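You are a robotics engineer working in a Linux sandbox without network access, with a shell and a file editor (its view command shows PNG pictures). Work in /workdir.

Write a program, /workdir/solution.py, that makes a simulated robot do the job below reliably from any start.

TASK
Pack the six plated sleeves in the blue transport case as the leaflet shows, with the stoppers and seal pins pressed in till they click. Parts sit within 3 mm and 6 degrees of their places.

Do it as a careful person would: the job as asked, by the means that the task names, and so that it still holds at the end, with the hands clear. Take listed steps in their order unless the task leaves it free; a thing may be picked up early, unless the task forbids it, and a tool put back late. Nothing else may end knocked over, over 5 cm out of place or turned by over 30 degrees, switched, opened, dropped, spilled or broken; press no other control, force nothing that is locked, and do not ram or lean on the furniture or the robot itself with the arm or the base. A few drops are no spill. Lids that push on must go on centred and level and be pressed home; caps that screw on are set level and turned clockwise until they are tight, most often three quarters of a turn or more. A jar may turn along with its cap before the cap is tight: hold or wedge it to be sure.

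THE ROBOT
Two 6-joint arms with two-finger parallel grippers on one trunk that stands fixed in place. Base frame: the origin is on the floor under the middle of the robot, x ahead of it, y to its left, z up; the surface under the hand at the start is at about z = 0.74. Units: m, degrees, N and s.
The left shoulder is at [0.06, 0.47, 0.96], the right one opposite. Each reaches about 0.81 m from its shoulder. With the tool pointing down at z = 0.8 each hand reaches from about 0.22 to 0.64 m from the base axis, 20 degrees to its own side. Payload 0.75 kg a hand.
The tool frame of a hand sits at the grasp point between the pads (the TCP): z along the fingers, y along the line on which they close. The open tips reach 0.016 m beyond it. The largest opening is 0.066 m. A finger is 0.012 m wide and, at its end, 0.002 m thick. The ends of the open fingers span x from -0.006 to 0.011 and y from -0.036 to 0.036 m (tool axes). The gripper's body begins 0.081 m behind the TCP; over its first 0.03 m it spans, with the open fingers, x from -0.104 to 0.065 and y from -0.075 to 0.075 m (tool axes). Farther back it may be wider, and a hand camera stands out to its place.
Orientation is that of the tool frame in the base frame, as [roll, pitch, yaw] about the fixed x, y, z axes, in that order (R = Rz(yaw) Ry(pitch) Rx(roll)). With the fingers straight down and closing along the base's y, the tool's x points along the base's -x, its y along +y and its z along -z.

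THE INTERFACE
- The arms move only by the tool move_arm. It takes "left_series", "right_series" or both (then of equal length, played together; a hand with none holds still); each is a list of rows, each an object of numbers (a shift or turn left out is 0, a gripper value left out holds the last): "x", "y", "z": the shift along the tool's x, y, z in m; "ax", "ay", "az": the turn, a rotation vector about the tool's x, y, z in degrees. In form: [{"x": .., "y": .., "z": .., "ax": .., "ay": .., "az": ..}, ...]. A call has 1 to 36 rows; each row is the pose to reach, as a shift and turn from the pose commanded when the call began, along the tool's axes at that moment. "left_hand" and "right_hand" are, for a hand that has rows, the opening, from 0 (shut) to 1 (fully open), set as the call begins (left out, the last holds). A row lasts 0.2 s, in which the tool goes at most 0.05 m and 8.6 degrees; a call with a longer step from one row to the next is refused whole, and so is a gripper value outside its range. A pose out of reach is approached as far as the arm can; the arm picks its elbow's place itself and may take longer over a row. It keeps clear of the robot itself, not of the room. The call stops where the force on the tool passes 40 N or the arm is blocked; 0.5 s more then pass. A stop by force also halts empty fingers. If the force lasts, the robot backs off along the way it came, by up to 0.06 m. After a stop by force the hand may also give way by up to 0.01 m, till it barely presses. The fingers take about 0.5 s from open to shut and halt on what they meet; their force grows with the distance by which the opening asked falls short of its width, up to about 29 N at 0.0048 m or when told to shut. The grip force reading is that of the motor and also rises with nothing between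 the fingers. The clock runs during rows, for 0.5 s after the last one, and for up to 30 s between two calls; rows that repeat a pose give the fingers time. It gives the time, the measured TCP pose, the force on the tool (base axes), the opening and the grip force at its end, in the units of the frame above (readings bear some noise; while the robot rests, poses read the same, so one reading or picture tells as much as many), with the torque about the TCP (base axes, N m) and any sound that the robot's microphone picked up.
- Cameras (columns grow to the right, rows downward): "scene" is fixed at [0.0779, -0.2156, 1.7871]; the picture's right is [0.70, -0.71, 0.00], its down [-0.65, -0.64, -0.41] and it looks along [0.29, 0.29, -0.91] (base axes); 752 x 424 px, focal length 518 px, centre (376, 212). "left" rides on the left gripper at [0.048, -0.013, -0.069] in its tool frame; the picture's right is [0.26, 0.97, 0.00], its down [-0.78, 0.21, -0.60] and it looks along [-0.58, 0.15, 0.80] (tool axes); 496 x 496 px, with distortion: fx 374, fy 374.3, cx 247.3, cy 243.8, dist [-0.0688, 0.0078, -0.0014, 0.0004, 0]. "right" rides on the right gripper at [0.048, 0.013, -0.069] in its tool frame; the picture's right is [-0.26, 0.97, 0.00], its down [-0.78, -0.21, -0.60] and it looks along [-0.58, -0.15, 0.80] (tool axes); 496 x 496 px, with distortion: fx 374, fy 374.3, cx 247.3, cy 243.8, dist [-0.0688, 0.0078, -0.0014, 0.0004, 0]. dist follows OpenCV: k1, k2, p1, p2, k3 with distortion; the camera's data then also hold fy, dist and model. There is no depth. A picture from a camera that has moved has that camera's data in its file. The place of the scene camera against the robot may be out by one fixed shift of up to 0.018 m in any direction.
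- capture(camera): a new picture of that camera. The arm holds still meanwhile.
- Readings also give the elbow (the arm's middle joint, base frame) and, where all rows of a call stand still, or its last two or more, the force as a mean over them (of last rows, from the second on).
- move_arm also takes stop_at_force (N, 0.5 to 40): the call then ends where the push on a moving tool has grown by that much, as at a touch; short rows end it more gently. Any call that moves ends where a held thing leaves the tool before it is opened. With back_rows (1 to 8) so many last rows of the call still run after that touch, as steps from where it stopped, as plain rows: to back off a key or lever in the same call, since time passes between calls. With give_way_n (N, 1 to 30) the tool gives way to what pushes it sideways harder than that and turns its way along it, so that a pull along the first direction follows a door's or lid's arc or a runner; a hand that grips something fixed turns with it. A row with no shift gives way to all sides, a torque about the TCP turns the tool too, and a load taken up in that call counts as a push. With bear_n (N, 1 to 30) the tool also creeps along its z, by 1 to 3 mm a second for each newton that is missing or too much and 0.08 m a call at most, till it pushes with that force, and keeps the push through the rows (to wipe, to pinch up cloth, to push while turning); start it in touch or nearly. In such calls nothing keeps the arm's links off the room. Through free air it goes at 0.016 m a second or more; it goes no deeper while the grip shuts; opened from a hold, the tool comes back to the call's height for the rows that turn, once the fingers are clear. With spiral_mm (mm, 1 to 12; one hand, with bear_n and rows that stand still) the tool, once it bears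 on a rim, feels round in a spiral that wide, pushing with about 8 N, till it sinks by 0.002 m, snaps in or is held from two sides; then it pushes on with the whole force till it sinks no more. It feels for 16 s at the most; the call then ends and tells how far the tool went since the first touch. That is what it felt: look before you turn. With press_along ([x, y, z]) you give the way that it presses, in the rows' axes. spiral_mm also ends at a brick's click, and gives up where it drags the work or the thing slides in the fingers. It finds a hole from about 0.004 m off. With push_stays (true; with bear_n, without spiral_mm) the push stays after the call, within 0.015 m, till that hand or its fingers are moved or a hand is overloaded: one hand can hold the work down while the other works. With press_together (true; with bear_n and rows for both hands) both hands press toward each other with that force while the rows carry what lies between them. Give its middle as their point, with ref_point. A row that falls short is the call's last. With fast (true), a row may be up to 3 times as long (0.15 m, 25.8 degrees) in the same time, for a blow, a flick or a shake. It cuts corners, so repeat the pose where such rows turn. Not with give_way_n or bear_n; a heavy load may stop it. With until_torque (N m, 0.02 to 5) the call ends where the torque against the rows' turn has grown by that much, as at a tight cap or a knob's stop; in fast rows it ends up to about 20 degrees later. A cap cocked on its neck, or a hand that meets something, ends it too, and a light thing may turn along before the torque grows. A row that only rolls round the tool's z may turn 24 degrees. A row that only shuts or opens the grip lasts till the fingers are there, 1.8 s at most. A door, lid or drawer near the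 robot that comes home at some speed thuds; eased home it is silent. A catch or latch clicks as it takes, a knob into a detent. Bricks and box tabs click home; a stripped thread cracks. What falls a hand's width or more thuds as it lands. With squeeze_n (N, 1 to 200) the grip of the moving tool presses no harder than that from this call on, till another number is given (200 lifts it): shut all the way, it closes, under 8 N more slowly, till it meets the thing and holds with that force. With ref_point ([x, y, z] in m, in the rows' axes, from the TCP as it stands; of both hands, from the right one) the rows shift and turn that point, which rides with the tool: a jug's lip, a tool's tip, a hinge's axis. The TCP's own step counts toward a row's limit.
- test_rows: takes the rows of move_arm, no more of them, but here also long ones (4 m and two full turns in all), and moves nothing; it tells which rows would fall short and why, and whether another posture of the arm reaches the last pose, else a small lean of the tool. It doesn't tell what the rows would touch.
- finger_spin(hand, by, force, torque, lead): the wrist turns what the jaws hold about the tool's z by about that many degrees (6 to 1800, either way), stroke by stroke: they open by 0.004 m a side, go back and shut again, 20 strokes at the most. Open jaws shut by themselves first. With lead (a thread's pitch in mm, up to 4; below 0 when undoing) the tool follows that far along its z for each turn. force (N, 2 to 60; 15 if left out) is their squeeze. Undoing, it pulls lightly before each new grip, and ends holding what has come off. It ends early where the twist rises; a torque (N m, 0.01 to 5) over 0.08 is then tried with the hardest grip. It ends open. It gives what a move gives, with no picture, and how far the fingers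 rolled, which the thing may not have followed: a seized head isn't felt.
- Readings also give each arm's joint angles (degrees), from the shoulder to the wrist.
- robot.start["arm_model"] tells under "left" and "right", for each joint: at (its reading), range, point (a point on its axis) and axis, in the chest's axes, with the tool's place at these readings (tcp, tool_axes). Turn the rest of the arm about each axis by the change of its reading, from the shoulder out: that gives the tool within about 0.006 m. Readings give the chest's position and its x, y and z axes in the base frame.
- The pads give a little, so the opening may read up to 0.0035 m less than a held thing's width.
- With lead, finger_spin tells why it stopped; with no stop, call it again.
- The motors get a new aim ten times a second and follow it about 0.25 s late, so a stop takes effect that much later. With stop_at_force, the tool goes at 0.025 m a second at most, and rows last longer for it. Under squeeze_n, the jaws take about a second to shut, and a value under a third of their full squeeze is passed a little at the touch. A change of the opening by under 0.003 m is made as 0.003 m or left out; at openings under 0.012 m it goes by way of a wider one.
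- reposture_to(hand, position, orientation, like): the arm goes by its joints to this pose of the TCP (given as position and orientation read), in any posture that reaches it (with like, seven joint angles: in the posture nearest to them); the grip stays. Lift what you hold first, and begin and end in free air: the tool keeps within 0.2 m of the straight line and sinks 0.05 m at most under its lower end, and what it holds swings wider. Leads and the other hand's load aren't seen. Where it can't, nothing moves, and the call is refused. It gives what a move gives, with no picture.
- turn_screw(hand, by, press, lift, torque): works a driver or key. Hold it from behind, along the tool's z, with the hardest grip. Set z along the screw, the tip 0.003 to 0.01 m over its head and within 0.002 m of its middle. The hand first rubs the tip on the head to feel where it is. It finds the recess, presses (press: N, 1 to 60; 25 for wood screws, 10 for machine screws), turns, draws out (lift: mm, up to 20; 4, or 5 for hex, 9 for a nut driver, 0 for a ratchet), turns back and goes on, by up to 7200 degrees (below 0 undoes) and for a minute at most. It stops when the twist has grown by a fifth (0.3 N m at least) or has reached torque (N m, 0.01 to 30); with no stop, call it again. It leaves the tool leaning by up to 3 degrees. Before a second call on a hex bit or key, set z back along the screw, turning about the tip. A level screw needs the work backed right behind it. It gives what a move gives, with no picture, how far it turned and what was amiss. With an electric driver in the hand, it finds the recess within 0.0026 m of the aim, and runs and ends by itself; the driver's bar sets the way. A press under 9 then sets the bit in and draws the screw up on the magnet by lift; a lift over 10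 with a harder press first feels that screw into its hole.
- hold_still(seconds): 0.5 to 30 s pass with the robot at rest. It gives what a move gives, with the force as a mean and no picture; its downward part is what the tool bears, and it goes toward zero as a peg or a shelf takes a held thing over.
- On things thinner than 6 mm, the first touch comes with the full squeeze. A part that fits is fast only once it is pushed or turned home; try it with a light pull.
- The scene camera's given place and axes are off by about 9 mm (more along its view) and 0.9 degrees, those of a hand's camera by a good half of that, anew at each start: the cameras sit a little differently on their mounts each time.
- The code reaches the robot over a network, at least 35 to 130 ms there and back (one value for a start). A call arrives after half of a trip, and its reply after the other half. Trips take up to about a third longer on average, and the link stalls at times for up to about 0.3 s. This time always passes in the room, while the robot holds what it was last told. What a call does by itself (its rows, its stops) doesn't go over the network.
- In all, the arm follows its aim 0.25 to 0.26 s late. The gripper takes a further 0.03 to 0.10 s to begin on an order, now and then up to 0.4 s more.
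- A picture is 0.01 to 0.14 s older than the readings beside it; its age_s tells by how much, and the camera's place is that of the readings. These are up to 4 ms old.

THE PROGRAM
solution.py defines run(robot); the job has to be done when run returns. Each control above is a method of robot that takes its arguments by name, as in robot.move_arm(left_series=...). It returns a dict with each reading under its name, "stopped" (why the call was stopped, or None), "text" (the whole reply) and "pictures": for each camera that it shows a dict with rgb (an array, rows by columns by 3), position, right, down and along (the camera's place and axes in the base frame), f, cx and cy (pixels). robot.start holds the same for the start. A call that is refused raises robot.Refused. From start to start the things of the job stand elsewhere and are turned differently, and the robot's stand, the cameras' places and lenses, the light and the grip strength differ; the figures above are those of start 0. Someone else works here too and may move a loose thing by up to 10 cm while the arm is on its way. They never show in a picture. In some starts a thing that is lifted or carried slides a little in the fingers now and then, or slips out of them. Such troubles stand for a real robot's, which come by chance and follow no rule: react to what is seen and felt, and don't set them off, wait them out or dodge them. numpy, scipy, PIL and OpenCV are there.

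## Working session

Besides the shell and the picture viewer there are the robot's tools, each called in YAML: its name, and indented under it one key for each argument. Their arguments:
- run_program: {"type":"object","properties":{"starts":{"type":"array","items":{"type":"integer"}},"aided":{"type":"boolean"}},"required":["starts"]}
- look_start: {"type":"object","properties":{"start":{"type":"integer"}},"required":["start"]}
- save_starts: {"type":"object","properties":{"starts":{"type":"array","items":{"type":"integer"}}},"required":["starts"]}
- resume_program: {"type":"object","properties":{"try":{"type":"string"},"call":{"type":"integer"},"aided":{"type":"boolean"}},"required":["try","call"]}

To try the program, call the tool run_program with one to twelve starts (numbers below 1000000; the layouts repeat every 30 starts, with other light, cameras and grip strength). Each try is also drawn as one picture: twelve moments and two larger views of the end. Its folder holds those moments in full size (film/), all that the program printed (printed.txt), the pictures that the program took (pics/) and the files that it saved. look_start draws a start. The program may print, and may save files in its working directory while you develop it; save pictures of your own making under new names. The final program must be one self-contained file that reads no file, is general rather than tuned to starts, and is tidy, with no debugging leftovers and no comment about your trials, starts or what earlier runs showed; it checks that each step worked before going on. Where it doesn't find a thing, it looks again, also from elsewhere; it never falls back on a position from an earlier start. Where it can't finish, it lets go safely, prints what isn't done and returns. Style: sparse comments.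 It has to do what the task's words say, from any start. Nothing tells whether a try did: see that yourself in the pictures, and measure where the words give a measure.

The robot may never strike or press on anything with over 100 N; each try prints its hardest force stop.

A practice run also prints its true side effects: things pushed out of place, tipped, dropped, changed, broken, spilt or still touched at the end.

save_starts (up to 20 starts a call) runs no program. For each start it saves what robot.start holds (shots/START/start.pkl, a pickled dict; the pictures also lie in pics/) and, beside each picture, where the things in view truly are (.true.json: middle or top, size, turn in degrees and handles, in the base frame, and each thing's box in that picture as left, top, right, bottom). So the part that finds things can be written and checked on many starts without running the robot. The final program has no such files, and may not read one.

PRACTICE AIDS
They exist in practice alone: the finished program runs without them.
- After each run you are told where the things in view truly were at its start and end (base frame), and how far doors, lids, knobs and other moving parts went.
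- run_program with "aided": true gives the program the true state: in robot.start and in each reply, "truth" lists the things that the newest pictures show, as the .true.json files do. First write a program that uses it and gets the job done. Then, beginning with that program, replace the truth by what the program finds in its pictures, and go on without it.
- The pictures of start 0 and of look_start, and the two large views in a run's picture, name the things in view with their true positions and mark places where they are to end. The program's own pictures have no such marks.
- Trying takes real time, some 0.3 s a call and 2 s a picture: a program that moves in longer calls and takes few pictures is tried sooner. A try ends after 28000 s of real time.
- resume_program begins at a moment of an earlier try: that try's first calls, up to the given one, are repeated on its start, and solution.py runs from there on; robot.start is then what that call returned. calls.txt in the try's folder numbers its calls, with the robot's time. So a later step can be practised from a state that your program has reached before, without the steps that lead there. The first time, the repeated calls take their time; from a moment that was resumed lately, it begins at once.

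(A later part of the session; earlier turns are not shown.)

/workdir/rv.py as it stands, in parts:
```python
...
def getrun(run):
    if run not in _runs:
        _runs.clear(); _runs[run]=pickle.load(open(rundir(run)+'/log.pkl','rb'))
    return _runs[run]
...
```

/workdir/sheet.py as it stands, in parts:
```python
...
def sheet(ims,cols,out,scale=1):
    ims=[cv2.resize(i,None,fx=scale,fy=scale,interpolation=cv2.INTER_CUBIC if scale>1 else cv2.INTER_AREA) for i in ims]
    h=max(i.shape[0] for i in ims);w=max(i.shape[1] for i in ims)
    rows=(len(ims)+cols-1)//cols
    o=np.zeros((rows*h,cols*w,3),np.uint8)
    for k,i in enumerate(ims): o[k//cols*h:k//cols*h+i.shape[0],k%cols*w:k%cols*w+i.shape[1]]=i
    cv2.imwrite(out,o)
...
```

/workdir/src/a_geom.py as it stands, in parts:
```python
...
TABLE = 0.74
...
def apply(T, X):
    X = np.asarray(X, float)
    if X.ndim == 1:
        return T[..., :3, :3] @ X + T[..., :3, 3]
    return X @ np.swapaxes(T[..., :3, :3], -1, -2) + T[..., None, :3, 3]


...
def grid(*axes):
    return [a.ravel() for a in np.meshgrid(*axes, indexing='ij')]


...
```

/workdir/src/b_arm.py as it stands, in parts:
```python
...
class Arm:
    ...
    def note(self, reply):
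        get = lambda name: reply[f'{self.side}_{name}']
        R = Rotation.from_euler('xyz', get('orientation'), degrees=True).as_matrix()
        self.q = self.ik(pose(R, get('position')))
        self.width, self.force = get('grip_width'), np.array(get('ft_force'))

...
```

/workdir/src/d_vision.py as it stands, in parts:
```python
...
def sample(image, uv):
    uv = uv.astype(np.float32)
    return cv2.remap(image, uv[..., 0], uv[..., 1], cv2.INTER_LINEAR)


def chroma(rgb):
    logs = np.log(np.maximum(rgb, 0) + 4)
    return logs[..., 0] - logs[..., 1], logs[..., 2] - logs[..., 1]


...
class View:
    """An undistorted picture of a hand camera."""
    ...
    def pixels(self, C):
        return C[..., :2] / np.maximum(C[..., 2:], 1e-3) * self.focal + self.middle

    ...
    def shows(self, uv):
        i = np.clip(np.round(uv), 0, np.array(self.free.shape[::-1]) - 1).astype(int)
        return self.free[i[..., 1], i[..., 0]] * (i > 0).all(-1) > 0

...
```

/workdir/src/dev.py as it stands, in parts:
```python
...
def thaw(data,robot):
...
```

```bash
cd /workdir && cat src/i_job.py
```

```text
# ---------------------------------------------------------------- arranging the table

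AREA = Shape('area', None, [box(100, 100, (0, 30))])
ZONE = Shape('zone', None, [box(135, 75, (0, 50))])


class Arranger(Handler):
    """Finds lost parts, and moves things to where the arms can work on them."""

    home = None

    def open_seats(self, shape):
        places = [part.place for part in self.packed(shape)]
        wanted = [shift(z=PLUGGED) @ part.place for part in self.packed(SLEEVE)] if shape is STOPPER else seats(shape)
        return [seat for seat in wanted if all(norm((seat - place)[:2, 3]) > 0.015 for place in places)]

    def next_shape(self):
        return next((shape for shape in ORDER if len(self.packed(shape)) < WANTED[shape]), None)

    def nearest_arm(self, point):
        return min(self.arms, key=lambda arm: norm(arm.shoulder - point))

    def confirm(self, part, views):
        """Whether a view shows a part about where it is thought to be."""
        for view in views:
            fit = self.measure(part, view, part.pose)
            if fit.hits > 15 and fit.share > 0.6:
                part.pose = slid(part, fit.pose)
                return True
        return False

    def find_case(self, views):
        shape, others = self.looks(self.case)
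        around = [part for part in others if not part.holder]

        def verify(_, where):
            fit = self.settled_fit(shape, where, views, around)
            return fit if fit and fit.hits > 90 and fit.share > 0.5 else None

        fit, yaw = max(search(shape, views, around, verify), key=lambda fit: fit.merit, default=None), yaw_of(self.case.pose)
        if fit:
            self.case.pose = on_table(*fit.pose[:2, 3], yaw + wrap(yaw_of(fit.pose) - yaw, 180))
        return fit

    def find_fallen_in(self, shape, views):
        """A part that slipped over its seat may have gone in; one that has to click still counts as loose."""
        for seat in self.open_seats(shape) if shape is self.next_shape() else ():
            part = Part(shape, shift(z=UNCLICKED.get(shape, 0)) @ seat, self.case)
            if self.lacking(shape) and self.confirm(part, views):
                self.parts.append(Part(shape, part.pose) if shape in UNCLICKED else part)

    def seek(self, shape, point, part=None):
        """Looks from several sides round a point, then all over the table; first of all where a doubted part was."""
        self.parts.append(UNSEEN)
        try:
            views = list(self.tour(self.nearest_arm(point), Part(AREA, on_table(*point[:2])), 3, (0.26, 0.3, 0.34)))
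            if part and self.confirm(part, views):
                return
            stale = [part] if shape is not CASE else []
            if shape in (RACK, *DIVIDERS):
                stale += [other for other in self.all(RACK) + self.loose(LONG) + self.loose(SHORT) if other not in self.held()]
            self.parts = [other for other in self.parts if other not in stale]
            for swing in (None, 0, 30, -30):
                views = views if swing is None else self.overview(swing)
                if shape is CASE and self.find_case(views):
                    return
                if shape is not CASE:
                    self.find_fallen_in(shape, views)
                    self.take_stock(views)
                    if not any(map(self.lacking, [shape] + [other.shape for other in stale if other])):
                        return
            raise Trouble(f'the {shape.name} is nowhere to be seen')
        finally:
            self.parts.remove(UNSEEN)
            dbg('   sought', shape.name, point, '->', [(p.centre, lean_of(p.pose)) for p in self.loose(shape)])

    def stages(self, where, without=()):
        """Each step to come, with its goals and its terrain, were the case at a pose."""
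        inside = [Part(CASE, where)]
        for k, shape in enumerate(ORDER):
            goals = [where @ seat for seat in seats(shape)]
            if len(self.packed(shape)) < len(goals):
                around = [part for part in self.others(self.case, *without) if not part.holder and part.shape not in ORDER[:k + 1]]
                yield shape, goals, Terrain([STAND] + around + inside)
            inside += [Part(shape, goal) for goal in goals]

    def efforts(self, shape, poses, terrain, width):
        return np.array([holds(arm, shape, poses, terrain, width)[0] for arm in self.arms])

    def workload(self, where, covered=()):
        """How awkward the rest of the job is with the case at a pose, and which parts it would cover or shut in."""
        total, blocked = 0, list(covered)
        for shape, goals, terrain in self.stages(where, covered):
            grips, waiting = GRIPS[shape], [part for part in self.loose(shape) if part not in covered]
            costs = self.efforts(shape, goals, terrain, grips.loose) + grips.cost
            if waiting:
                picks = self.efforts(shape, [part.pose for part in waiting], terrain, grips.opening)
                if shape in DIVIDERS and np.isfinite(picks.max(1)).any():
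                    costs += picks.max(1, keepdims=True)
                blocked += [part for part, cost in zip(waiting, picks.min((0, 2))) if shape in SMALL and cost > 5]
            total += costs.min((0, 2)).max() * (2 if shape in (STOPPER, PIN) else 1)
        return total + 1.3 * CARRY * len(blocked), blocked

    def clearance(self, shape, poses, *without):
        """For each pose of a shape: whether fixed things leave it free, and the small parts that are in its way."""
        small = [part for kind in SMALL for part in self.loose(kind)]
        poses, points = shift(z=0.002) @ poses, skin(shape, 0.012)
        free, covered = self.terrain(*without, *small).room(poses, points) > 2, [[] for _ in poses]
        for part in small:
            for i in np.flatnonzero(free)[Terrain([part]).room(poses[free], points) < 3]:
                covered[i].append(part)
        return free, covered

    def shut_in(self, parts, where):
        """Those of the parts that no grasp reaches past the empty case at a pose."""
        terrain = Terrain([STAND, Part(CASE, where)] + self.others(self.case, *self.movable()))
        return [part for part in parts if not any(np.isfinite(pickups(arm, part, terrain)[0]).any() for arm in self.arms)]

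    def best_place(self):
        """Where the case is best packed, and the small parts that have to make way."""
        limit, blocked = self.workload(self.case.pose)
        best, trapped = (self.case.pose, blocked), self.shut_in(blocked, self.case.pose)
        dbg('  workload', limit, [p.shape.name for p in blocked], len(trapped))
        limit += 50 * len(trapped) - 1.5 * CARRY
        if limit < 6 or self.packed(LONG):
            return best
        x, y, yaw = grid(np.arange(0.4, 0.55, 0.015), np.arange(-0.18, 0.19, 0.02), range(30, 151, 15))
        places = on_table(x, y, yaw)
        free, covered = self.clearance(CASE, places, self.case)
        aside, clearing = (y / 0.12) ** 2, 1.3 * CARRY * np.array([len(parts) for parts in covered])
        rank = np.where(free, clearing + aside + ((x - 0.4) / 0.06) ** 2 + ((yaw - 90) / 50) ** 2, np.inf)
        for i in np.argsort(rank)[:min(30, free.sum())]:
            if clearing[i] + aside[i] + 5 < limit:
                cost, blocked = self.workload(places[i], covered[i])
                cost += aside[i] + 50 * len(self.shut_in(trapped, places[i]))
                if cost < limit and plan(self.arms, self.case, [places[i]], self.terrain(self.case, *blocked)):
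                    best, limit = (places[i], blocked), cost
        dbg('  better', best[0][:2, 3], yaw_of(best[0]), [p.shape.name for p in best[1]], limit)
        return best

    def handy_spots(self, part, where):
        """Free spots from which a part will be easy to pack, with the case at a pose."""
        shape, grips = part.shape, GRIPS[part.shape]
        spots = free_spots(shape, self.terrain(part), 100, Terrain([Part(ZONE, where), Part(ZONE, on_table(*part.centre[:2]))]))
        for goals, terrain in (stage[1:] for stage in self.stages(where) if stage[0] is shape and spots):
            costs = self.efforts(shape, spots, terrain, grips.opening)
            costs += np.minimum(self.efforts(shape, goals, terrain, grips.loose).min(1, keepdims=True) + grips.cost, 8)
            spots = [spots[i] for i in np.argsort(costs.min((0, 2)))[:25]]
        return spots

    def carry(self, part, goals):
        """Brings a part to one of some spots on the table; tells whether there was a way."""
        while goals:
            move = plan(self.arms, part, goals, self.terrain(part))
            if move is None:
                break
            dbg('   carry', part.shape.name, part.centre, move.arm.side, 'cost %.1f' % move.cost, 'skew', move.skew, 'to', move.target[:2, 3], move.goal)
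            try:
                if not move.arm.load:
                    self.take(move)
                    continue
                self.set_down(move)
            except Trouble:
                part.failures += 1
                raise
            if move.goal is not None:
                return True
        return False

    def set_aside(self, part, where):
        for _ in range(3):
            spots = self.handy_spots(part, where)
            if self.carry(part, spots):
                return True
            if not spots or self.held() or not self.unblock(part, spots, where):
                break
        return False

    def movable(self):
        return [part for shape in (*SMALL, HOOD) for part in self.loose(shape)]

    def unblock(self, part, goals, where):
        """Moves one of the neighbours that shut in a part or its goals."""
        around = sorted((other for other in self.movable() if other is not part),
                        key=lambda other: min(norm(other.centre - point) for point in (part.centre, goals[0][:3, 3])))[:8]
        if not plan(self.arms, part, goals, self.terrain(part, *around)):
            return False
        for other in around[::-1]:
            if plan(self.arms, part, goals, self.terrain(part, *(rest for rest in around if rest is not other))):
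                around.remove(other)
        dbg('  unblock', part.shape.name, [p.shape.name for p in around])
        return any(self.carry(other, self.handy_spots(other, where)) for other in around)

    def make_room(self):
        where, blocked = self.best_place()
        waiting = [part for part in blocked if not self.set_aside(part, where)]
        if norm(where - self.case.pose) > 0.01 and self.clearance(CASE, where[None], self.case)[1] == [[]] and self.carry(self.case, [where]):
            arm = next(arm for arm in self.arms if not arm.parked)
            self.locate(self.case, self.look_at(arm, self.case, arm.tool()))
            for part in waiting:
                self.set_aside(part, where)

    def fetch_rack(self, rack):
        """Where a divider stands out of reach, draws the rack nearer by another one, though no more than a little."""
        dividers = self.loose(LONG) + self.loose(SHORT)

        def effort(motions):
            terrain = self.terrain(rack, *dividers)
            return np.max([(self.efforts(part.shape, motions @ part.pose, terrain, GRIPS[part.shape].opening)
                            + GRIPS[part.shape].cost).min((0, 2)) for part in dividers], 0)

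        now = effort(np.eye(4)[None])[0]
        dbg('  rack effort', now)
        if now < 5.5:
            return
        centre, heading = self.home = self.home or (rack.centre, yaw_of(rack.pose))
        pull, way, yaw = grid((0.018, 0.027, 0.036), range(120, 241, 15), range(-18, 19, 6))
        motions = (pose(p=centre - rack.centre + apply(turn('z', way), [1, 0, 0]) * pull[:, None])
                   @ about(rack.centre, wrap(heading - yaw_of(rack.pose), 180) + yaw))
        free, covered = self.clearance(RACK, motions @ rack.pose, rack, *dividers)
        cost = effort(motions) + (pull / 0.036) ** 2 + (yaw / 18) ** 2 + CARRY * np.array([len(parts) for parts in covered])
        i = np.argmin(np.where(free, cost, np.inf))
        dbg('  better rack', pull[i], way[i], yaw[i], cost[i], len(covered[i]))
        if free[i] and cost[i] < now and all(self.set_aside(part, self.case.pose) for part in covered[i]):
            moves = [plan(self.arms, part, [motions[i] @ part.pose], self.terrain(rack, *dividers)) for part in dividers]
            if any(moves):
                move = min(filter(None, moves), key=lambda move: move.cost)
                self.drag(move, motions[i] @ move.part.pose)
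                self.seek(RACK, apply(motions[i], rack.centre))


# ---------------------------------------------------------------- the job

class Packer(Arranger):
    def inspect(self, part, views):
        """Checks that a part sits in the case, and measures where."""
        part.place = shift(*part.place[:2, 3], seats(part.shape)[0][2, 3]) @ turn('z', yaw_of(part.place))
        cases = [self.locate(self.case, view) for view in views]
        fits = [self.measure(part, view, case @ part.place) for view, case in zip(views, cases)]
        seen = [inv(case) @ fit.pose for case, fit in zip(cases, fits) if fit.hits > 20 and fit.share > 0.5]
        if seen:
            dbg('   SEAT', *[pr(s) for s in seen])
            part.place = shift(*np.mean(seen, 0)[:2, 3], part.place[2, 3]) @ turn('z', yaw_of(seen[0]))
        elif any(fit.sought > 24 and fit.share < 0.35 for fit in fits):
            raise Lost(part)
        for sleeve in self.packed(SLEEVE) if part.shape is STOPPER else ():
            if norm((sleeve.place - part.place)[:2, 3]) < 0.015:
                sleeve.place = shift(z=-PLUGGED) @ part.place

    def astray(self, part):
        """The shift, in the frame of the case, that would bring a packed part to the middle of its seat."""
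        return min(((seat - part.place)[:2, 3] for seat in seats(part.shape)), key=norm)

    def straighten(self):
        """The cells leave the sleeves too much play: those off the middle are shifted by their stoppers."""
        for allowed in (0.0014, 0.0017, 0.002, 0.0023, np.inf):
            views = list(self.tour(self.nearest_arm(self.case.centre), self.case, 2, (0.21, 0.25)))
            for part in self.packed(STOPPER):
                self.inspect(part, views)
            crooked = [part for part in self.packed(STOPPER) if norm(self.astray(part)) > allowed]
            dbg('  AUDIT', [round(norm(self.astray(part)) * 1e3, 1) for part in self.packed(STOPPER)])
            truth(self, 'stopper')
            if not crooked:
                return
            for part in crooked:
                place = shift(*self.astray(part)) @ part.place
                move = plan(self.arms, part, [self.case.pose @ place], self.terrain(part), relays=False)
                if move:
                    self.drag(move, place, PLUGGED)
                    self.inspect(part, [self.see(move.arm)])

    def prepare(self, shape):
        for rack in self.all(RACK) if shape in DIVIDERS else ():
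            self.fetch_rack(rack)
        if shape is HOOD:
            self.straighten()
        self.make_room()

    def advance(self, shape):
        """Takes up the next part of a shape, or puts the one in hand where it goes."""
        goals = [self.case.pose @ seat for seat in self.open_seats(shape)]
        held = self.held()
        parts = held or self.loose(shape)
        moves = [plan(self.arms, part, goals, self.terrain(part)) for part in parts]
        if not any(moves):
            if not held and any(self.unblock(part, goals, self.case.pose) for part in parts):
                return
            raise Stuck(f'there is no way to pack the {shape.name}')
        move = min(filter(None, moves), key=lambda move: move.cost)
        dbg('  ', move.arm.side, move.part.centre, 'goal', move.goal, 'cost %.1f' % move.cost, 'skew', move.skew, 'grasp', pr(move.grasp @ shift(*TIP))[:3], 'tilt %.0f' % (180 - lean_of(move.grasp)))
        try:
            if not held:
                if shape is HOOD and move.goal is not None:
                    self.travel(move.arm, shift(z=ENTRY[HOOD]) @ move.target @ move.grasp, OPENING)
                    self.locate(self.case, self.see(move.arm))
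                self.take(move)
            elif move.goal is None:
                self.set_down(move)
            else:
                {LONG: self.slot_in, SHORT: self.slot_in, SLEEVE: self.stand_in, STOPPER: self.press_in,
                 HOOD: self.cover, PIN: self.press_in}[shape](move)
                self.release(move.arm, self.case)
                self.inspect(move.part, [self.see(move.arm)])
                truth(self, shape.name)
        except Trouble:
            move.part.failures += 1
            raise

    def back_off(self):
        for arm in self.arms:
            if not arm.parked and apply(arm.tool(), TIP)[2] < TABLE + 0.15:
                if not arm.load:
                    arm.grip(max(arm.width, 0.013))
                arm.follow(arm.within_reach(shift(z=0.04 * ease(7)) @ arm.tool()), learn=False)

    def recover(self, trouble):
        dbg('TROUBLE', self.robot.n, trouble)
        self.back_off()
        if isinstance(trouble, Lost):
            part = trouble.part
            if trouble.dropped and part is not self.case:
                self.parts.remove(part)
            self.seek(part.shape, part.centre, None if trouble.dropped else part)
        elif isinstance(trouble, Stuck):
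            self.put_down()

    def pack(self):
        """Works through the leaflet; gives up only after many troubles with no progress between them."""
        pending, prepared, troubles, record = None, None, 0, 0
        while pending or self.next_shape():
            shape, held = self.next_shape(), self.held()
            mark(self, shape and shape.name)
            try:
                if pending:
                    trouble, pending = pending, None
                    prepared = None if isinstance(trouble, Stuck) else prepared
                    self.recover(trouble)
                elif held and held[0].shape is not shape:
                    if not self.set_aside(held[0], self.case.pose):
                        self.put_down()
                elif not self.loose(shape):
                    self.seek(shape, self.case.centre)
                elif prepared is not shape and not held:
                    self.prepare(shape)
                    prepared = shape
                else:
                    self.advance(shape)
            except (Trouble, self.robot.Refused) as trouble:
                done = sum(len(self.packed(kind)) for kind in ORDER)
                pending, troubles, record = trouble, 1 if done > record else troubles + 1, max(done, record)
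                if troubles > 10:
                    raise

    def put_down(self):
        """Sets whatever is held on a free spot, just as it hangs."""
        for arm in self.arms:
            if arm.load:
                shape, hanging, terrain = arm.load.shape, arm.tool() @ arm.grasp, self.terrain()
                x, y, yaw = grid(np.arange(0.28, 0.6, 0.02), np.arange(-0.5, 0.51, 0.02), (-30, 0, 30))
                spots = on_table(x, y, yaw) @ resting(shape, pose(hanging[:3, :3]))[0]
                cost = strain(arm, spots @ inv(arm.grasp), GRIPS[shape].loose, 0.03, terrain)
                spot = spots[np.argmin(np.minimum(cost, 99) - 30 * terrain.room(shift(z=0.002) @ spots, skin(shape)))]
                self.travel(arm, shift(z=0.015) @ spot @ inv(arm.grasp))
                self.lower(arm, spot)
                self.release(arm)

    def finish(self):
        """Leaves the hands empty and clear, and tells what is not done."""
        for step in (self.back_off, self.put_down, *(functools.partial(self.park, arm) for arm in self.arms)):
            try:
                step()
            except (Trouble, self.robot.Refused) as trouble:
                print(f'While clearing the hands: {trouble}.')
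        left = [f'{WANTED[shape] - len(self.packed(shape))} x {shape.name}' for shape in ORDER if len(self.packed(shape)) < WANTED[shape]]
        left += ['centring a sleeve' for part in self.packed(STOPPER) if norm(self.astray(part)) > 0.003]
        print('Not done: ' + ', '.join(left) + '.' if left else 'The case is packed and sealed.')


def run(robot):
    packer = Packer(robot)
    try:
        packer.survey()
        packer.pack()
    except (Trouble, robot.Refused) as trouble:
        print(f'Giving up: {trouble}.')
    packer.finish()
```

```bash
cd /workdir && ls runs | tail -30; ls runs/024_start16 runs/024_start16/film | head -50; cat rv.py; ls shots | head -40
```

```text
018_start0
018_start8
019_start0
020_start0
020_start1
020_start2
020_start3
020_start4
020_start8
021_start0
021_start1
021_start2
021_start3
021_start4
021_start8
022_start4
023_start11
023_start12
023_start2
023_start4
023_start5
023_start7
023_start9
024_start10
024_start12
024_start16
024_start26
024_start28
024_start6
024_start9
runs/024_start16:
calls.txt
film
film.png
log.pkl
out.txt
pics
printed.txt
solution.py

runs/024_start16/film:
00_0s.png
01_92s.png
02_161s.png
03_363s.png
04_517s.png
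05_752s.png
06_940s.png
07_1291s.png
08_1600s.png
09_2190s.png
10_2564s.png
11_2861s.png
# rv.py run cols scale call...  : overlay of believed state on the pictures
from devtools import *
import glob,sys
exec('\n'.join(open(f).read() for f in sorted(glob.glob('/workdir/src/[a-z]_*.py'))+['/workdir/src/dev.py']))
Scene.see=_see
del print
def dbg(*a): print(*a)
_runs={}
def rundir(run):
    a,*b=str(run).split('_'); return glob.glob('/workdir/runs/%03d_*%s'%(int(a),'start'+b[0] if b else ''))[0]
def getrun(run):
    if run not in _runs:
        _runs.clear(); _runs[run]=pickle.load(open(rundir(run)+'/log.pkl','rb'))
    return _runs[run]
def shot(run,n):
    D=getrun(run); _,side,st=[s for s in D['shots'] if s[0]==n][0]
    S=thaw(st,None); arm=S.arms[side=='right']; x=[l for l in D['log'] if l[3]==n][0][2]
    p=dict(x['pictures'][side])
    if p['rgb'].ndim<3: p['rgb']=cv2.imdecode(p['rgb'],1)
    v=View(arm,p); v.n=n; return S,arm,v
def draw(run,n,scale=1,raw=False):
    S,arm,v=shot(run,n)
    P=[p for p in S.others() if p.shape is not LEAFLET and apply(v.from_world,p.centre)[2]>0 and norm(p.centre-v.pose[:3,3])<.45]
    im=canvas(v,scale) if raw else overlay(v,P,scale); cv2.putText(im,str(n),(5,20),0,.7,(0,255,0),2); return im
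if __name__=='__main__':
    run,cols,scale=sys.argv[1],int(sys.argv[2]),float(sys.argv[3])
    sheet([draw(run,abs(int(n)),1,int(n)<0) for n in sys.argv[4:]],cols,'v/a.png',scale)
0
1
10
11
12
13
14
15
16
17
18
19
2
20
21
22
23
24
25
26
27
28
29
3
4
5
6
7
8
9
```

```bash
cd /workdir && python3 - <<'E'
import cv2,numpy as np,glob
ims=[]
for s in range(30):
    f=glob.glob(f'shots/{s}/pics/*scene.png') or glob.glob(f'shots/{s}/*scene.png')
    im=cv2.imread(f[0]); im=cv2.resize(im,(376,212),interpolation=cv2.INTER_AREA); cv2.putText(im,str(s),(5,20),0,.7,(0,255,0),2); ims.append(im)
cv2.imwrite('v/a.png',np.vstack([np.hstack(ims[i:i+5]) for i in range(0,30,5)]))
E
```

```text
(no output)
```

View /workdir/v/a.png

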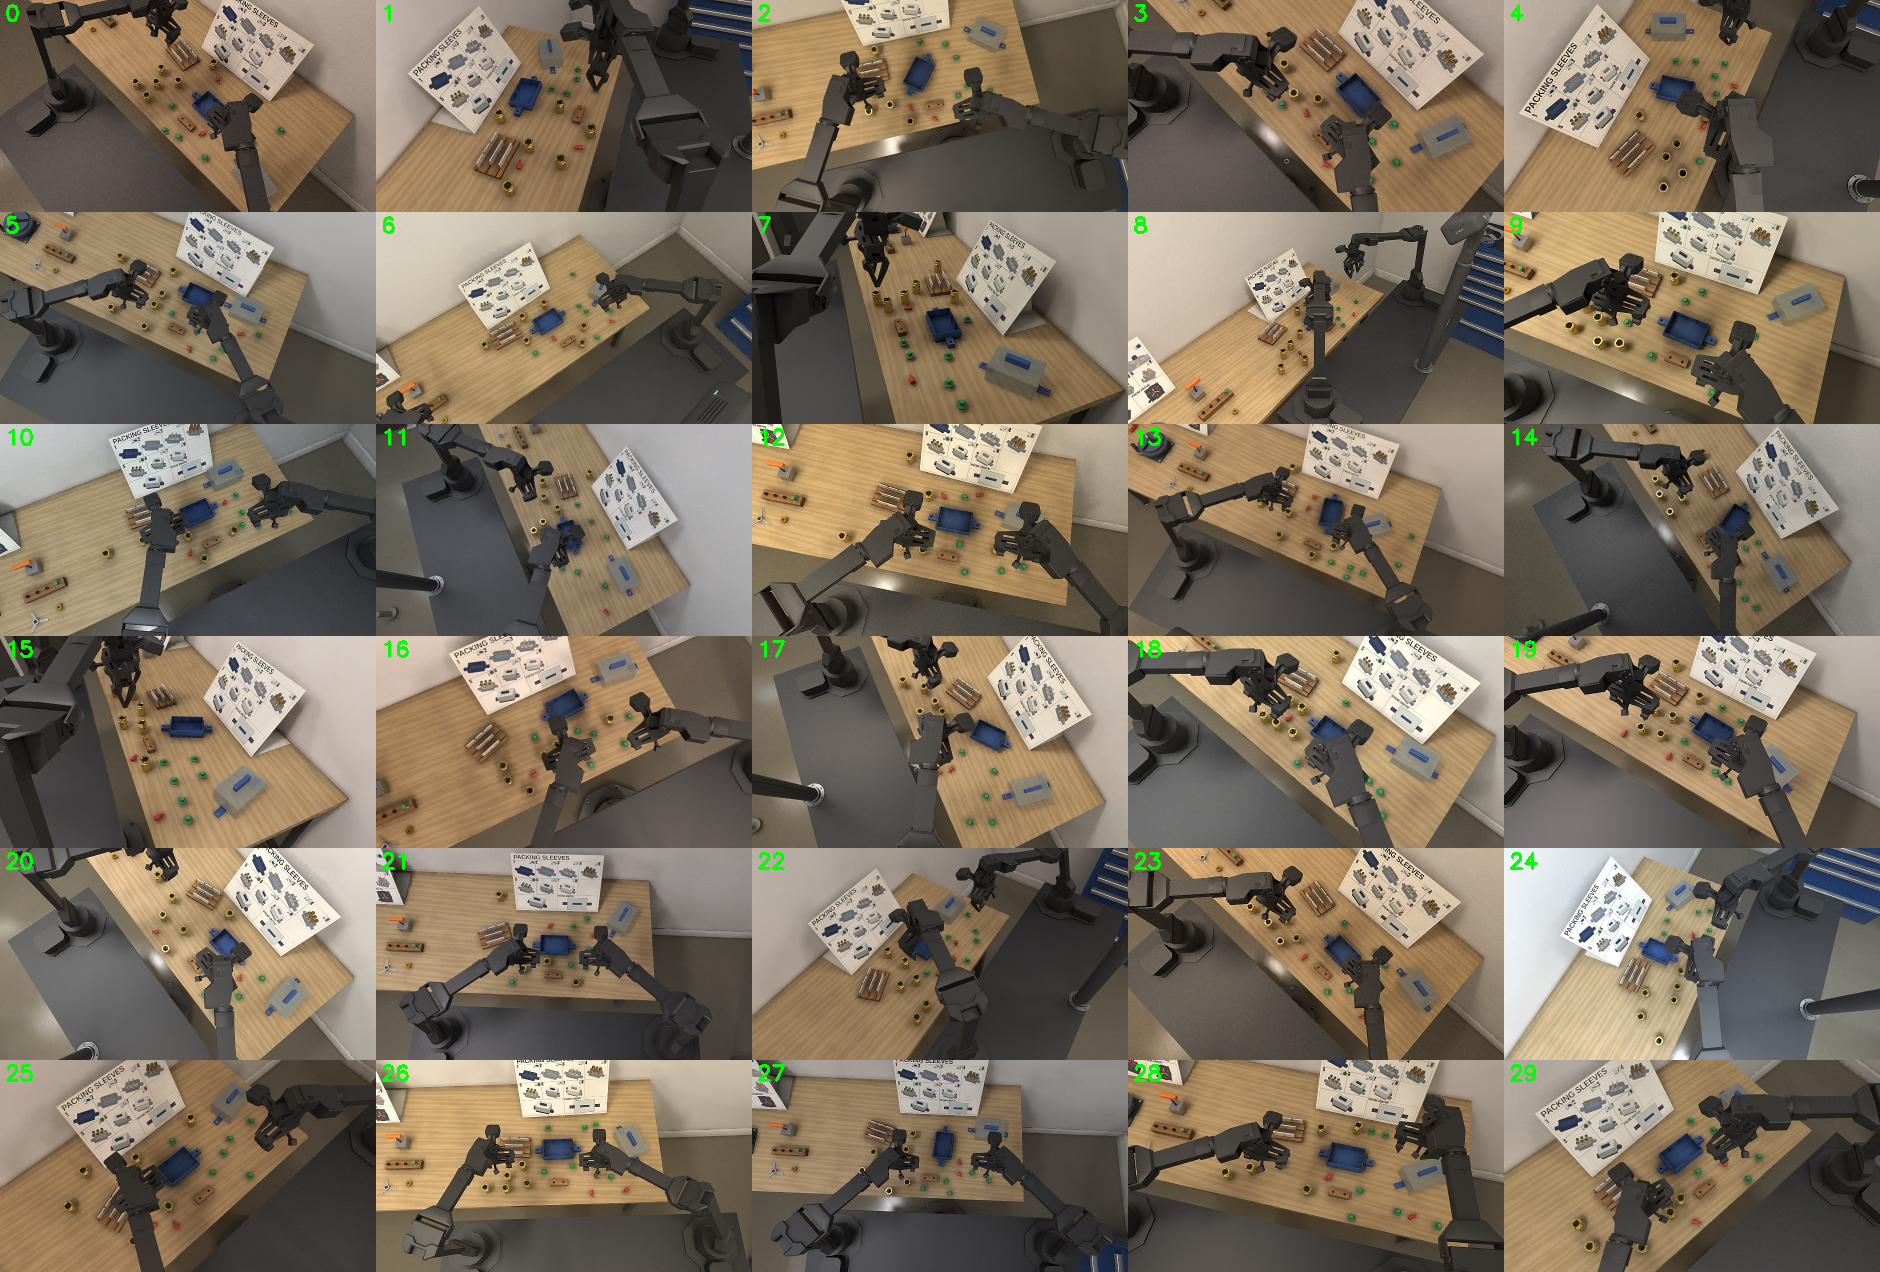

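View /workdir/runs/024_start16/film.png

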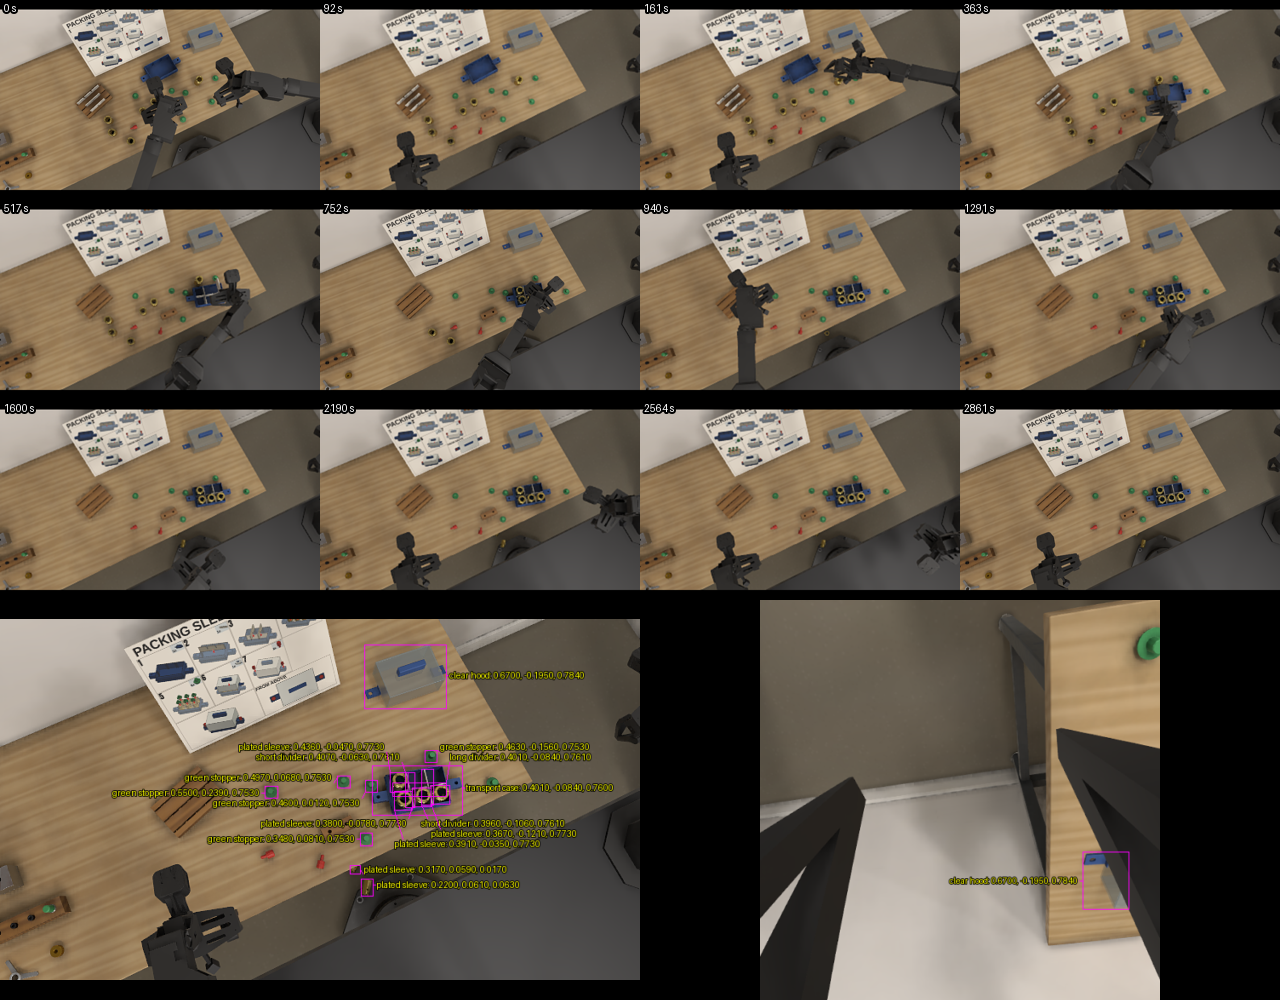

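```bash
cd /workdir && cat devtools.py | head -60; cat map.py; cat sim.py; cat lay.py | head -40; cat mkscenes.py | head -60
```

```text
from load import *
from sheet import sheet
import cv2,numpy as np
np.set_printoptions(precision=2,suppress=True,linewidth=200)
def canvas(v,scale=1): return cv2.resize((255*(np.clip(v.image,0,255)/255.)**.75).astype(np.uint8)[...,::-1],None,fx=scale,fy=scale,interpolation=cv2.INTER_CUBIC)
def dots(im,uv,col,scale=1,r=0):
    for p in (uv+.5)*scale-.5: cv2.circle(im,tuple(np.round(p).astype(int).tolist()),r,col,-1)
def overlay(v,parts,scale=1,edges=True,im=None):
    im=canvas(v,scale) if im is None else im
    for p in parts:
        T=v.from_world@p.pose; X,N=v.contour(p.shape,T,2); pr=lambda X:v.pixels(X@T[:3,:3].T+T[:3,3])
        dots(im,pr(X),(0,255,255),scale)
        if edges:
            X,N,e,n=v.edges(p.shape,p.pose,[o for o in parts if o is not p],3); uv=pr(X); dots(im,uv+N*(e-(N*uv).sum(1))[:,None],(0,0,255),scale,int(scale>1))
    return im
from scipy.optimize import least_squares
def sdist(v,solids,T,pts):
    out=np.full(len(pts),1e9)
    for s in solids:
        C=s@T[:3,:3].T+T[:3,3]
        if C[:,2].min()<.008: continue
        uv=v.pixels(C); i=cv2.convexHull(uv.astype(np.float32),returnPoints=False)[:,0]; j=np.roll(i,-1)
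        d=uv[j]-uv[i]; n=d[:,::-1]*[1,-1]/(np.linalg.norm(d,axis=1)[:,None]+1e-9); n*=np.sign((n*(uv[i]-uv[i].mean(0))).sum())
        out=np.minimum(out,(pts@n.T-(n*uv[i]).sum(1)).max(1))
    return out
def fitdims(make,P0,sig,reaches=(8,4,3),f=.6):
    """make(P)-> list of (view, shape, pose, others)"""
    P0=np.array(P0,float);P=P0.copy();sig=np.array(sig,float)
    for reach in reaches:
        pts=[]
        for v,s,T,o in make(P):
            X,N,e,n=v.edges(s,T,o,reach); W=v.from_world@T; uv=v.pixels(X@W[:3,:3].T+W[:3,3]); pts.append(uv+N*(e-(N*uv).sum(1))[:,None])
        def res(z):
            r=np.concatenate([sdist(v,s.solids,v.from_world@T,p) for (v,s,T,o),p in zip(make(P0+z*sig),pts) if len(p)]); sc=max(f,reach/5)
            return np.r_[r/(1+(r/sc)**2)**.35/sc*.5,z]
        def jac(z):
            r=res(z); return np.array([(res(z+e*.02)-r)/.02 for e in np.eye(len(z))]).T
        s=least_squares(res,(P-P0)/sig,jac,max_nfev=6); P=P0+s.x*sig
    print('n',len(s.fun),'med px',np.median(abs(s.fun))*2*f)
    return P
def fitfree(make,P0,sig,views,poses,twist,rounds=4,reach=3):
    """shape params with a free pose per view"""
    P0=np.array(P0,float);P=P0.copy();sig=np.array(sig,float)
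    for rnd in range(rounds):
        s=make(P); ds=[make(P+np.eye(len(P))[k]*.05) for k in range(len(P))]
        Hs=np.diag(1/sig**2); gs=(P-P0)/sig**2; med=[];back=[]
        for k,v in enumerate(views):
            X,N,e,n=v.edges(s,poses[k],[],reach); W=v.from_world@poses[k]; uv=v.pixels(X@W[:3,:3].T+W[:3,3]); p=uv+N*(e-(N*uv).sum(1))[:,None]
            if len(p)<30: back.append(None); continue
            r=sdist(v,s.solids,W,p); w=.3/(.4**2+r**2); med.append(np.median(abs(r)))
            Jp=np.array([sdist(v,d.solids,W,p)-r for d in ds]).T/.05; Jt=np.array([sdist(v,s.solids,W@twist(e*5e-5),p)-r for e in np.eye(6)]).T/5e-5
            A=np.linalg.inv(Jt.T@(Jt*w[:,None])+np.eye(6)*1e3)@(Jt.T*w); back.append((A@r,A@Jp)); Jq=Jp-Jt@(A@Jp)
            Hs+=Jq.T@(Jq*w[:,None]); gs+=Jq.T@(w*r)
        d=-np.linalg.solve(Hs,gs); P+=d
        for k,b in enumerate(back):
            if b: poses[k]=poses[k]@twist(-b[0]-b[1]@d)
        print('med',np.mean(med).round(3))
    return P
class Lite:
    def __init__(s,solids,colour): s.solids=[x*.001 for x in solids]; s.planes=[]; s.colour=colour
# top view of a scene
from rv import *
def topview(S,scale=1100,text=''):
    im=np.full((int(.7*scale),int(1.3*scale),3),235,np.uint8)
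    uv=lambda P:np.c_[(.65-P[:,1])*scale,(.88-P[:,0])*scale].astype(np.int32)
    for x in np.arange(.2,.9,.1): cv2.line(im,*map(tuple,uv(np.array([[x,.65],[x,-.65]])).tolist()),(205,205,205)); cv2.putText(im,'%.1f'%x,(0,int((.88-x)*scale)),0,.4,(0,0,0))
    for y in np.arange(-.6,.61,.1): cv2.line(im,*map(tuple,uv(np.array([[.18,y],[.88,y]])).tolist()),(205,205,205)); cv2.putText(im,'%.1f'%y,(int((.65-y)*scale),im.shape[0]-3),0,.4,(0,0,0))
    col={'blue':(200,80,30),'gold':(0,170,210),'green':(40,160,40),'red':(30,30,220),'brown':(40,70,120),'white':(120,120,120)}
    for p in S.others():
        for s in p.shape.solids+p.shape.plain: cv2.polylines(im,[cv2.convexHull(uv(apply(p.pose,s)))],True,col[p.shape.colour],1)
    cv2.putText(im,text,(40,20),0,.7,(0,0,0),2); return im
def last(run): M=getrun(run)['marks']; return thaw(M[max(M)],None)
if __name__=='__main__':
    sheet([topview(last(r),700,r) for r in sys.argv[1:]],2,'v/a.png',1)
# plan-level dry run of the whole job from a surveyed state
from map import *
import time,rv,mkscenes
class R: 
    n=0; marks={}; t0=0; now=0; Refused=KeyError
LOG=[]
def take(self,m):
    m.arm.load,m.arm.choice,m.arm.grasp=m.part,m.choice,inv(m.grasp); m.part.holder=None; m.part.place=shift(z=.1)@m.part.pose
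    LOG.append('%s%s%.0f%s'%(m.part.shape.name.split()[-1][:2],m.arm.side[0].upper(),m.cost,'s%d'%m.skew if m.skew else ''))
def set_down(self,m): m.arm.load=None; m.part.pose=m.target; LOG[-1]+='>'
def put(self,m): m.arm.q=m.arm.joints(m.target@m.grasp); self.tgt=m.target
def release(self,arm,holder=None): p=arm.load; arm.load=None; p.holder=holder; p.pose=self.tgt
def drag(self,m,place,foot=0):
    mo=place@inv(m.part.place); LOG.append('DRAG')
    for p in self.all(RACK)+self.loose(LONG)+self.loose(SHORT): p.pose=mo@p.pose
def nop(*a,**k): pass
for n,f in dict(take=take,set_down=set_down,slot_in=put,stand_in=put,press_in=put,cover=put,release=release,drag=drag,seek=nop,inspect=nop,see=nop,travel=nop,locate=nop,look_at=nop,straighten=nop,back_off=nop).items(): setattr(Packer,n,f)
rv.mark=rv.truth=nop
def dry(S,verbose=False):
    rv.dbg=print if verbose else nop; S.robot=R; LOG.clear(); t=time.time()
    for a in S.arms: a.parked=False
    try: S.pack()
    except Trouble as e: LOG.append('FAIL '+str(e))
    print(' '.join(LOG),'| %.0f s'%(time.time()-t),flush=True)
def first(run): M=getrun(run)['marks']; return thaw(M[min(M)],None)
def made(s):
    S=first('23_7')
    for a in S.arms: a.calibrate(np.zeros(21))
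    P,T=mkscenes.layout(s,vars(rv)); S.parts=P; S.case=S.all(CASE)[0]; S.home=None
    L=S.all(LONG)[0]; mid=min(S.all(SHORT),key=lambda p:norm(p.centre-L.centre)); P.append(Part(RACK,on_table(*mid.centre[:2],yaw_of(L.pose))))
    P.append(Part(BLOCK,on_table(.345,S.case.centre[1],90)))
    for shape in(STOPPER,PIN,PIN): P.append(Part(shape,free_spots(shape,S.terrain(),9)[-1]))
    return S
if __name__=='__main__':
    for r in sys.argv[1:]:
        if r!='-v': print(r,end=': '); dry(first(r) if '_' in r else made(int(r)),'-v' in sys.argv)
import json,glob,numpy as np
def things(s):
    out=[]
    for c in('scene','left','right'):
        for t in json.load(open(f'shots/{s}/pics/000_{c}.true.json'))['things']:
            if not any(t['name']==o['name'] and t['centre']==o['centre'] for o in out): out.append(t)
    return out
if __name__=='__main__':
  for s in range(30):
    T=things(s); f=lambda n:' '.join('(%.2f %.2f %d)'%(t['centre'][0],t['centre'][1],t['yaw']) for t in T if t['name']==n)
    r=lambda n:max([min(np.hypot(t['centre'][0]-.06,t['centre'][1]-.47*g) for g in(1,-1)) for t in T if t['name']==n] or [0])
    print(s,'case',f('transport case'),'long',f('long divider'),'hood',f('clear hood'),'maxr sl %.2f st %.2f'%(r('plated sleeve'),r('green stopper')))
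# offline layouts from the truth files (pins / block / leaflet are guessed)
from lay import things
import numpy as np
def layout(s,g):
    T=things(s); P=[]; Part,on_table=g['Part'],g['on_table']; rng=np.random.default_rng(s)
    M={'transport case':'CASE','long divider':'LONG','short divider':'SHORT','plated sleeve':'SLEEVE','green stopper':'STOPPER','clear hood':'HOOD'}
    for t in T:
        if t['name'] in M and abs(t['centre'][1])<.68: P.append(Part(g[M[t['name']]],on_table(*t['centre'][:2],t['yaw'] if 'sleeve' not in t['name'] and 'stop' not in t['name'] else 0,t['foot_top_z'][0]-.74)))
    return P,T
if __name__=='__main__':
    for s in range(30): print(s,[(t['name'],t['centre'][:2],t['yaw']) for t in things(s) if t['name'] not in('transport case','long divider','short divider','plated sleeve','green stopper','clear hood')])
```

```bash
cd /workdir && cat > ov.py <<'E'
# rebuild the survey views of a run with the final calibration
from map import *
def first(run): M=getrun(run)['marks']; return thaw(M[min(M)],None)
def survey_views(run):
    D=getrun(run); S=first(run); n0=min(D['marks']); out=[]
    for name,k,x,n in D['log']:
        if name=='capture' and k['camera']!='scene' and n<=n0:
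            arm=S.arms[k['camera']=='right']; arm.note(x); p=dict(x['pictures'][k['camera']]); p['rgb']=cv2.imdecode(p['rgb'],1)
            v=View(arm,p); v.n=n; out.append(v)
    return S,out[10:24],out
E
cat > t1.py <<'E'
from ov import *
ims=[]
for run in sys.argv[1:]:
    S,V,_=survey_views(run)
    x,y=grid(np.arange(0.1,0.9,.004),np.arange(-.7,.7,.004)); tot=0;cnt=1e-3;sc=0
    for v in V:
        C=apply(v.from_world,np.c_[x,y,np.full(len(x),TABLE)]); uv=v.pixels(C).reshape(200,-1,2); seen=v.shows(uv)
        rgb=sample(v.image,np.clip(uv,0,999)); tot=tot+seen[...,None]*rgb; cnt=cnt+seen
        wood=np.median(v.arm.woods,0); u,w=chroma(rgb); u-=wood[0]; w-=wood[1]; l=rgb[...,1]/wood[2]
        sc=sc+seen*np.clip(np.minimum((0.16-np.hypot(u,w))/.05,(l-.55)/.1),-1,1)
    a=(tot/cnt[...,None])[::-1,::-1,::-1].clip(0,255).astype(np.uint8).copy(); b=cv2.cvtColor((sc/cnt*127+128)[::-1,::-1].astype(np.uint8),cv2.COLOR_GRAY2BGR)
    cv2.putText(a,run,(5,20),0,.6,(0,255,0),2); ims+=[a,b]
sheet(ims,4,'v/a.png',1.2)
E
python3 t1.py 23_2 23_4 23_5 23_7 23_11 24_6 24_9 24_10 24_12 24_16 24_26 24_28
```

```text
Traceback (most recent call last):
  File "/workdir/t1.py", line 4, in <module>
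    S,V,_=survey_views(run)
          ~~~~~~~~~~~~^^^^^
  File "/workdir/ov.py", line 8, in survey_views
    arm=S.arms[k['camera']=='right']; arm.note(x); p=dict(x['pictures'][k['camera']]); p['rgb']=cv2.imdecode(p['rgb'],1)
                                      ~~~~~~~~^^^
  File "<string>", line 210, in note
  File "<string>", line 209, in <lambda>
KeyError: 'left_orientation'
```

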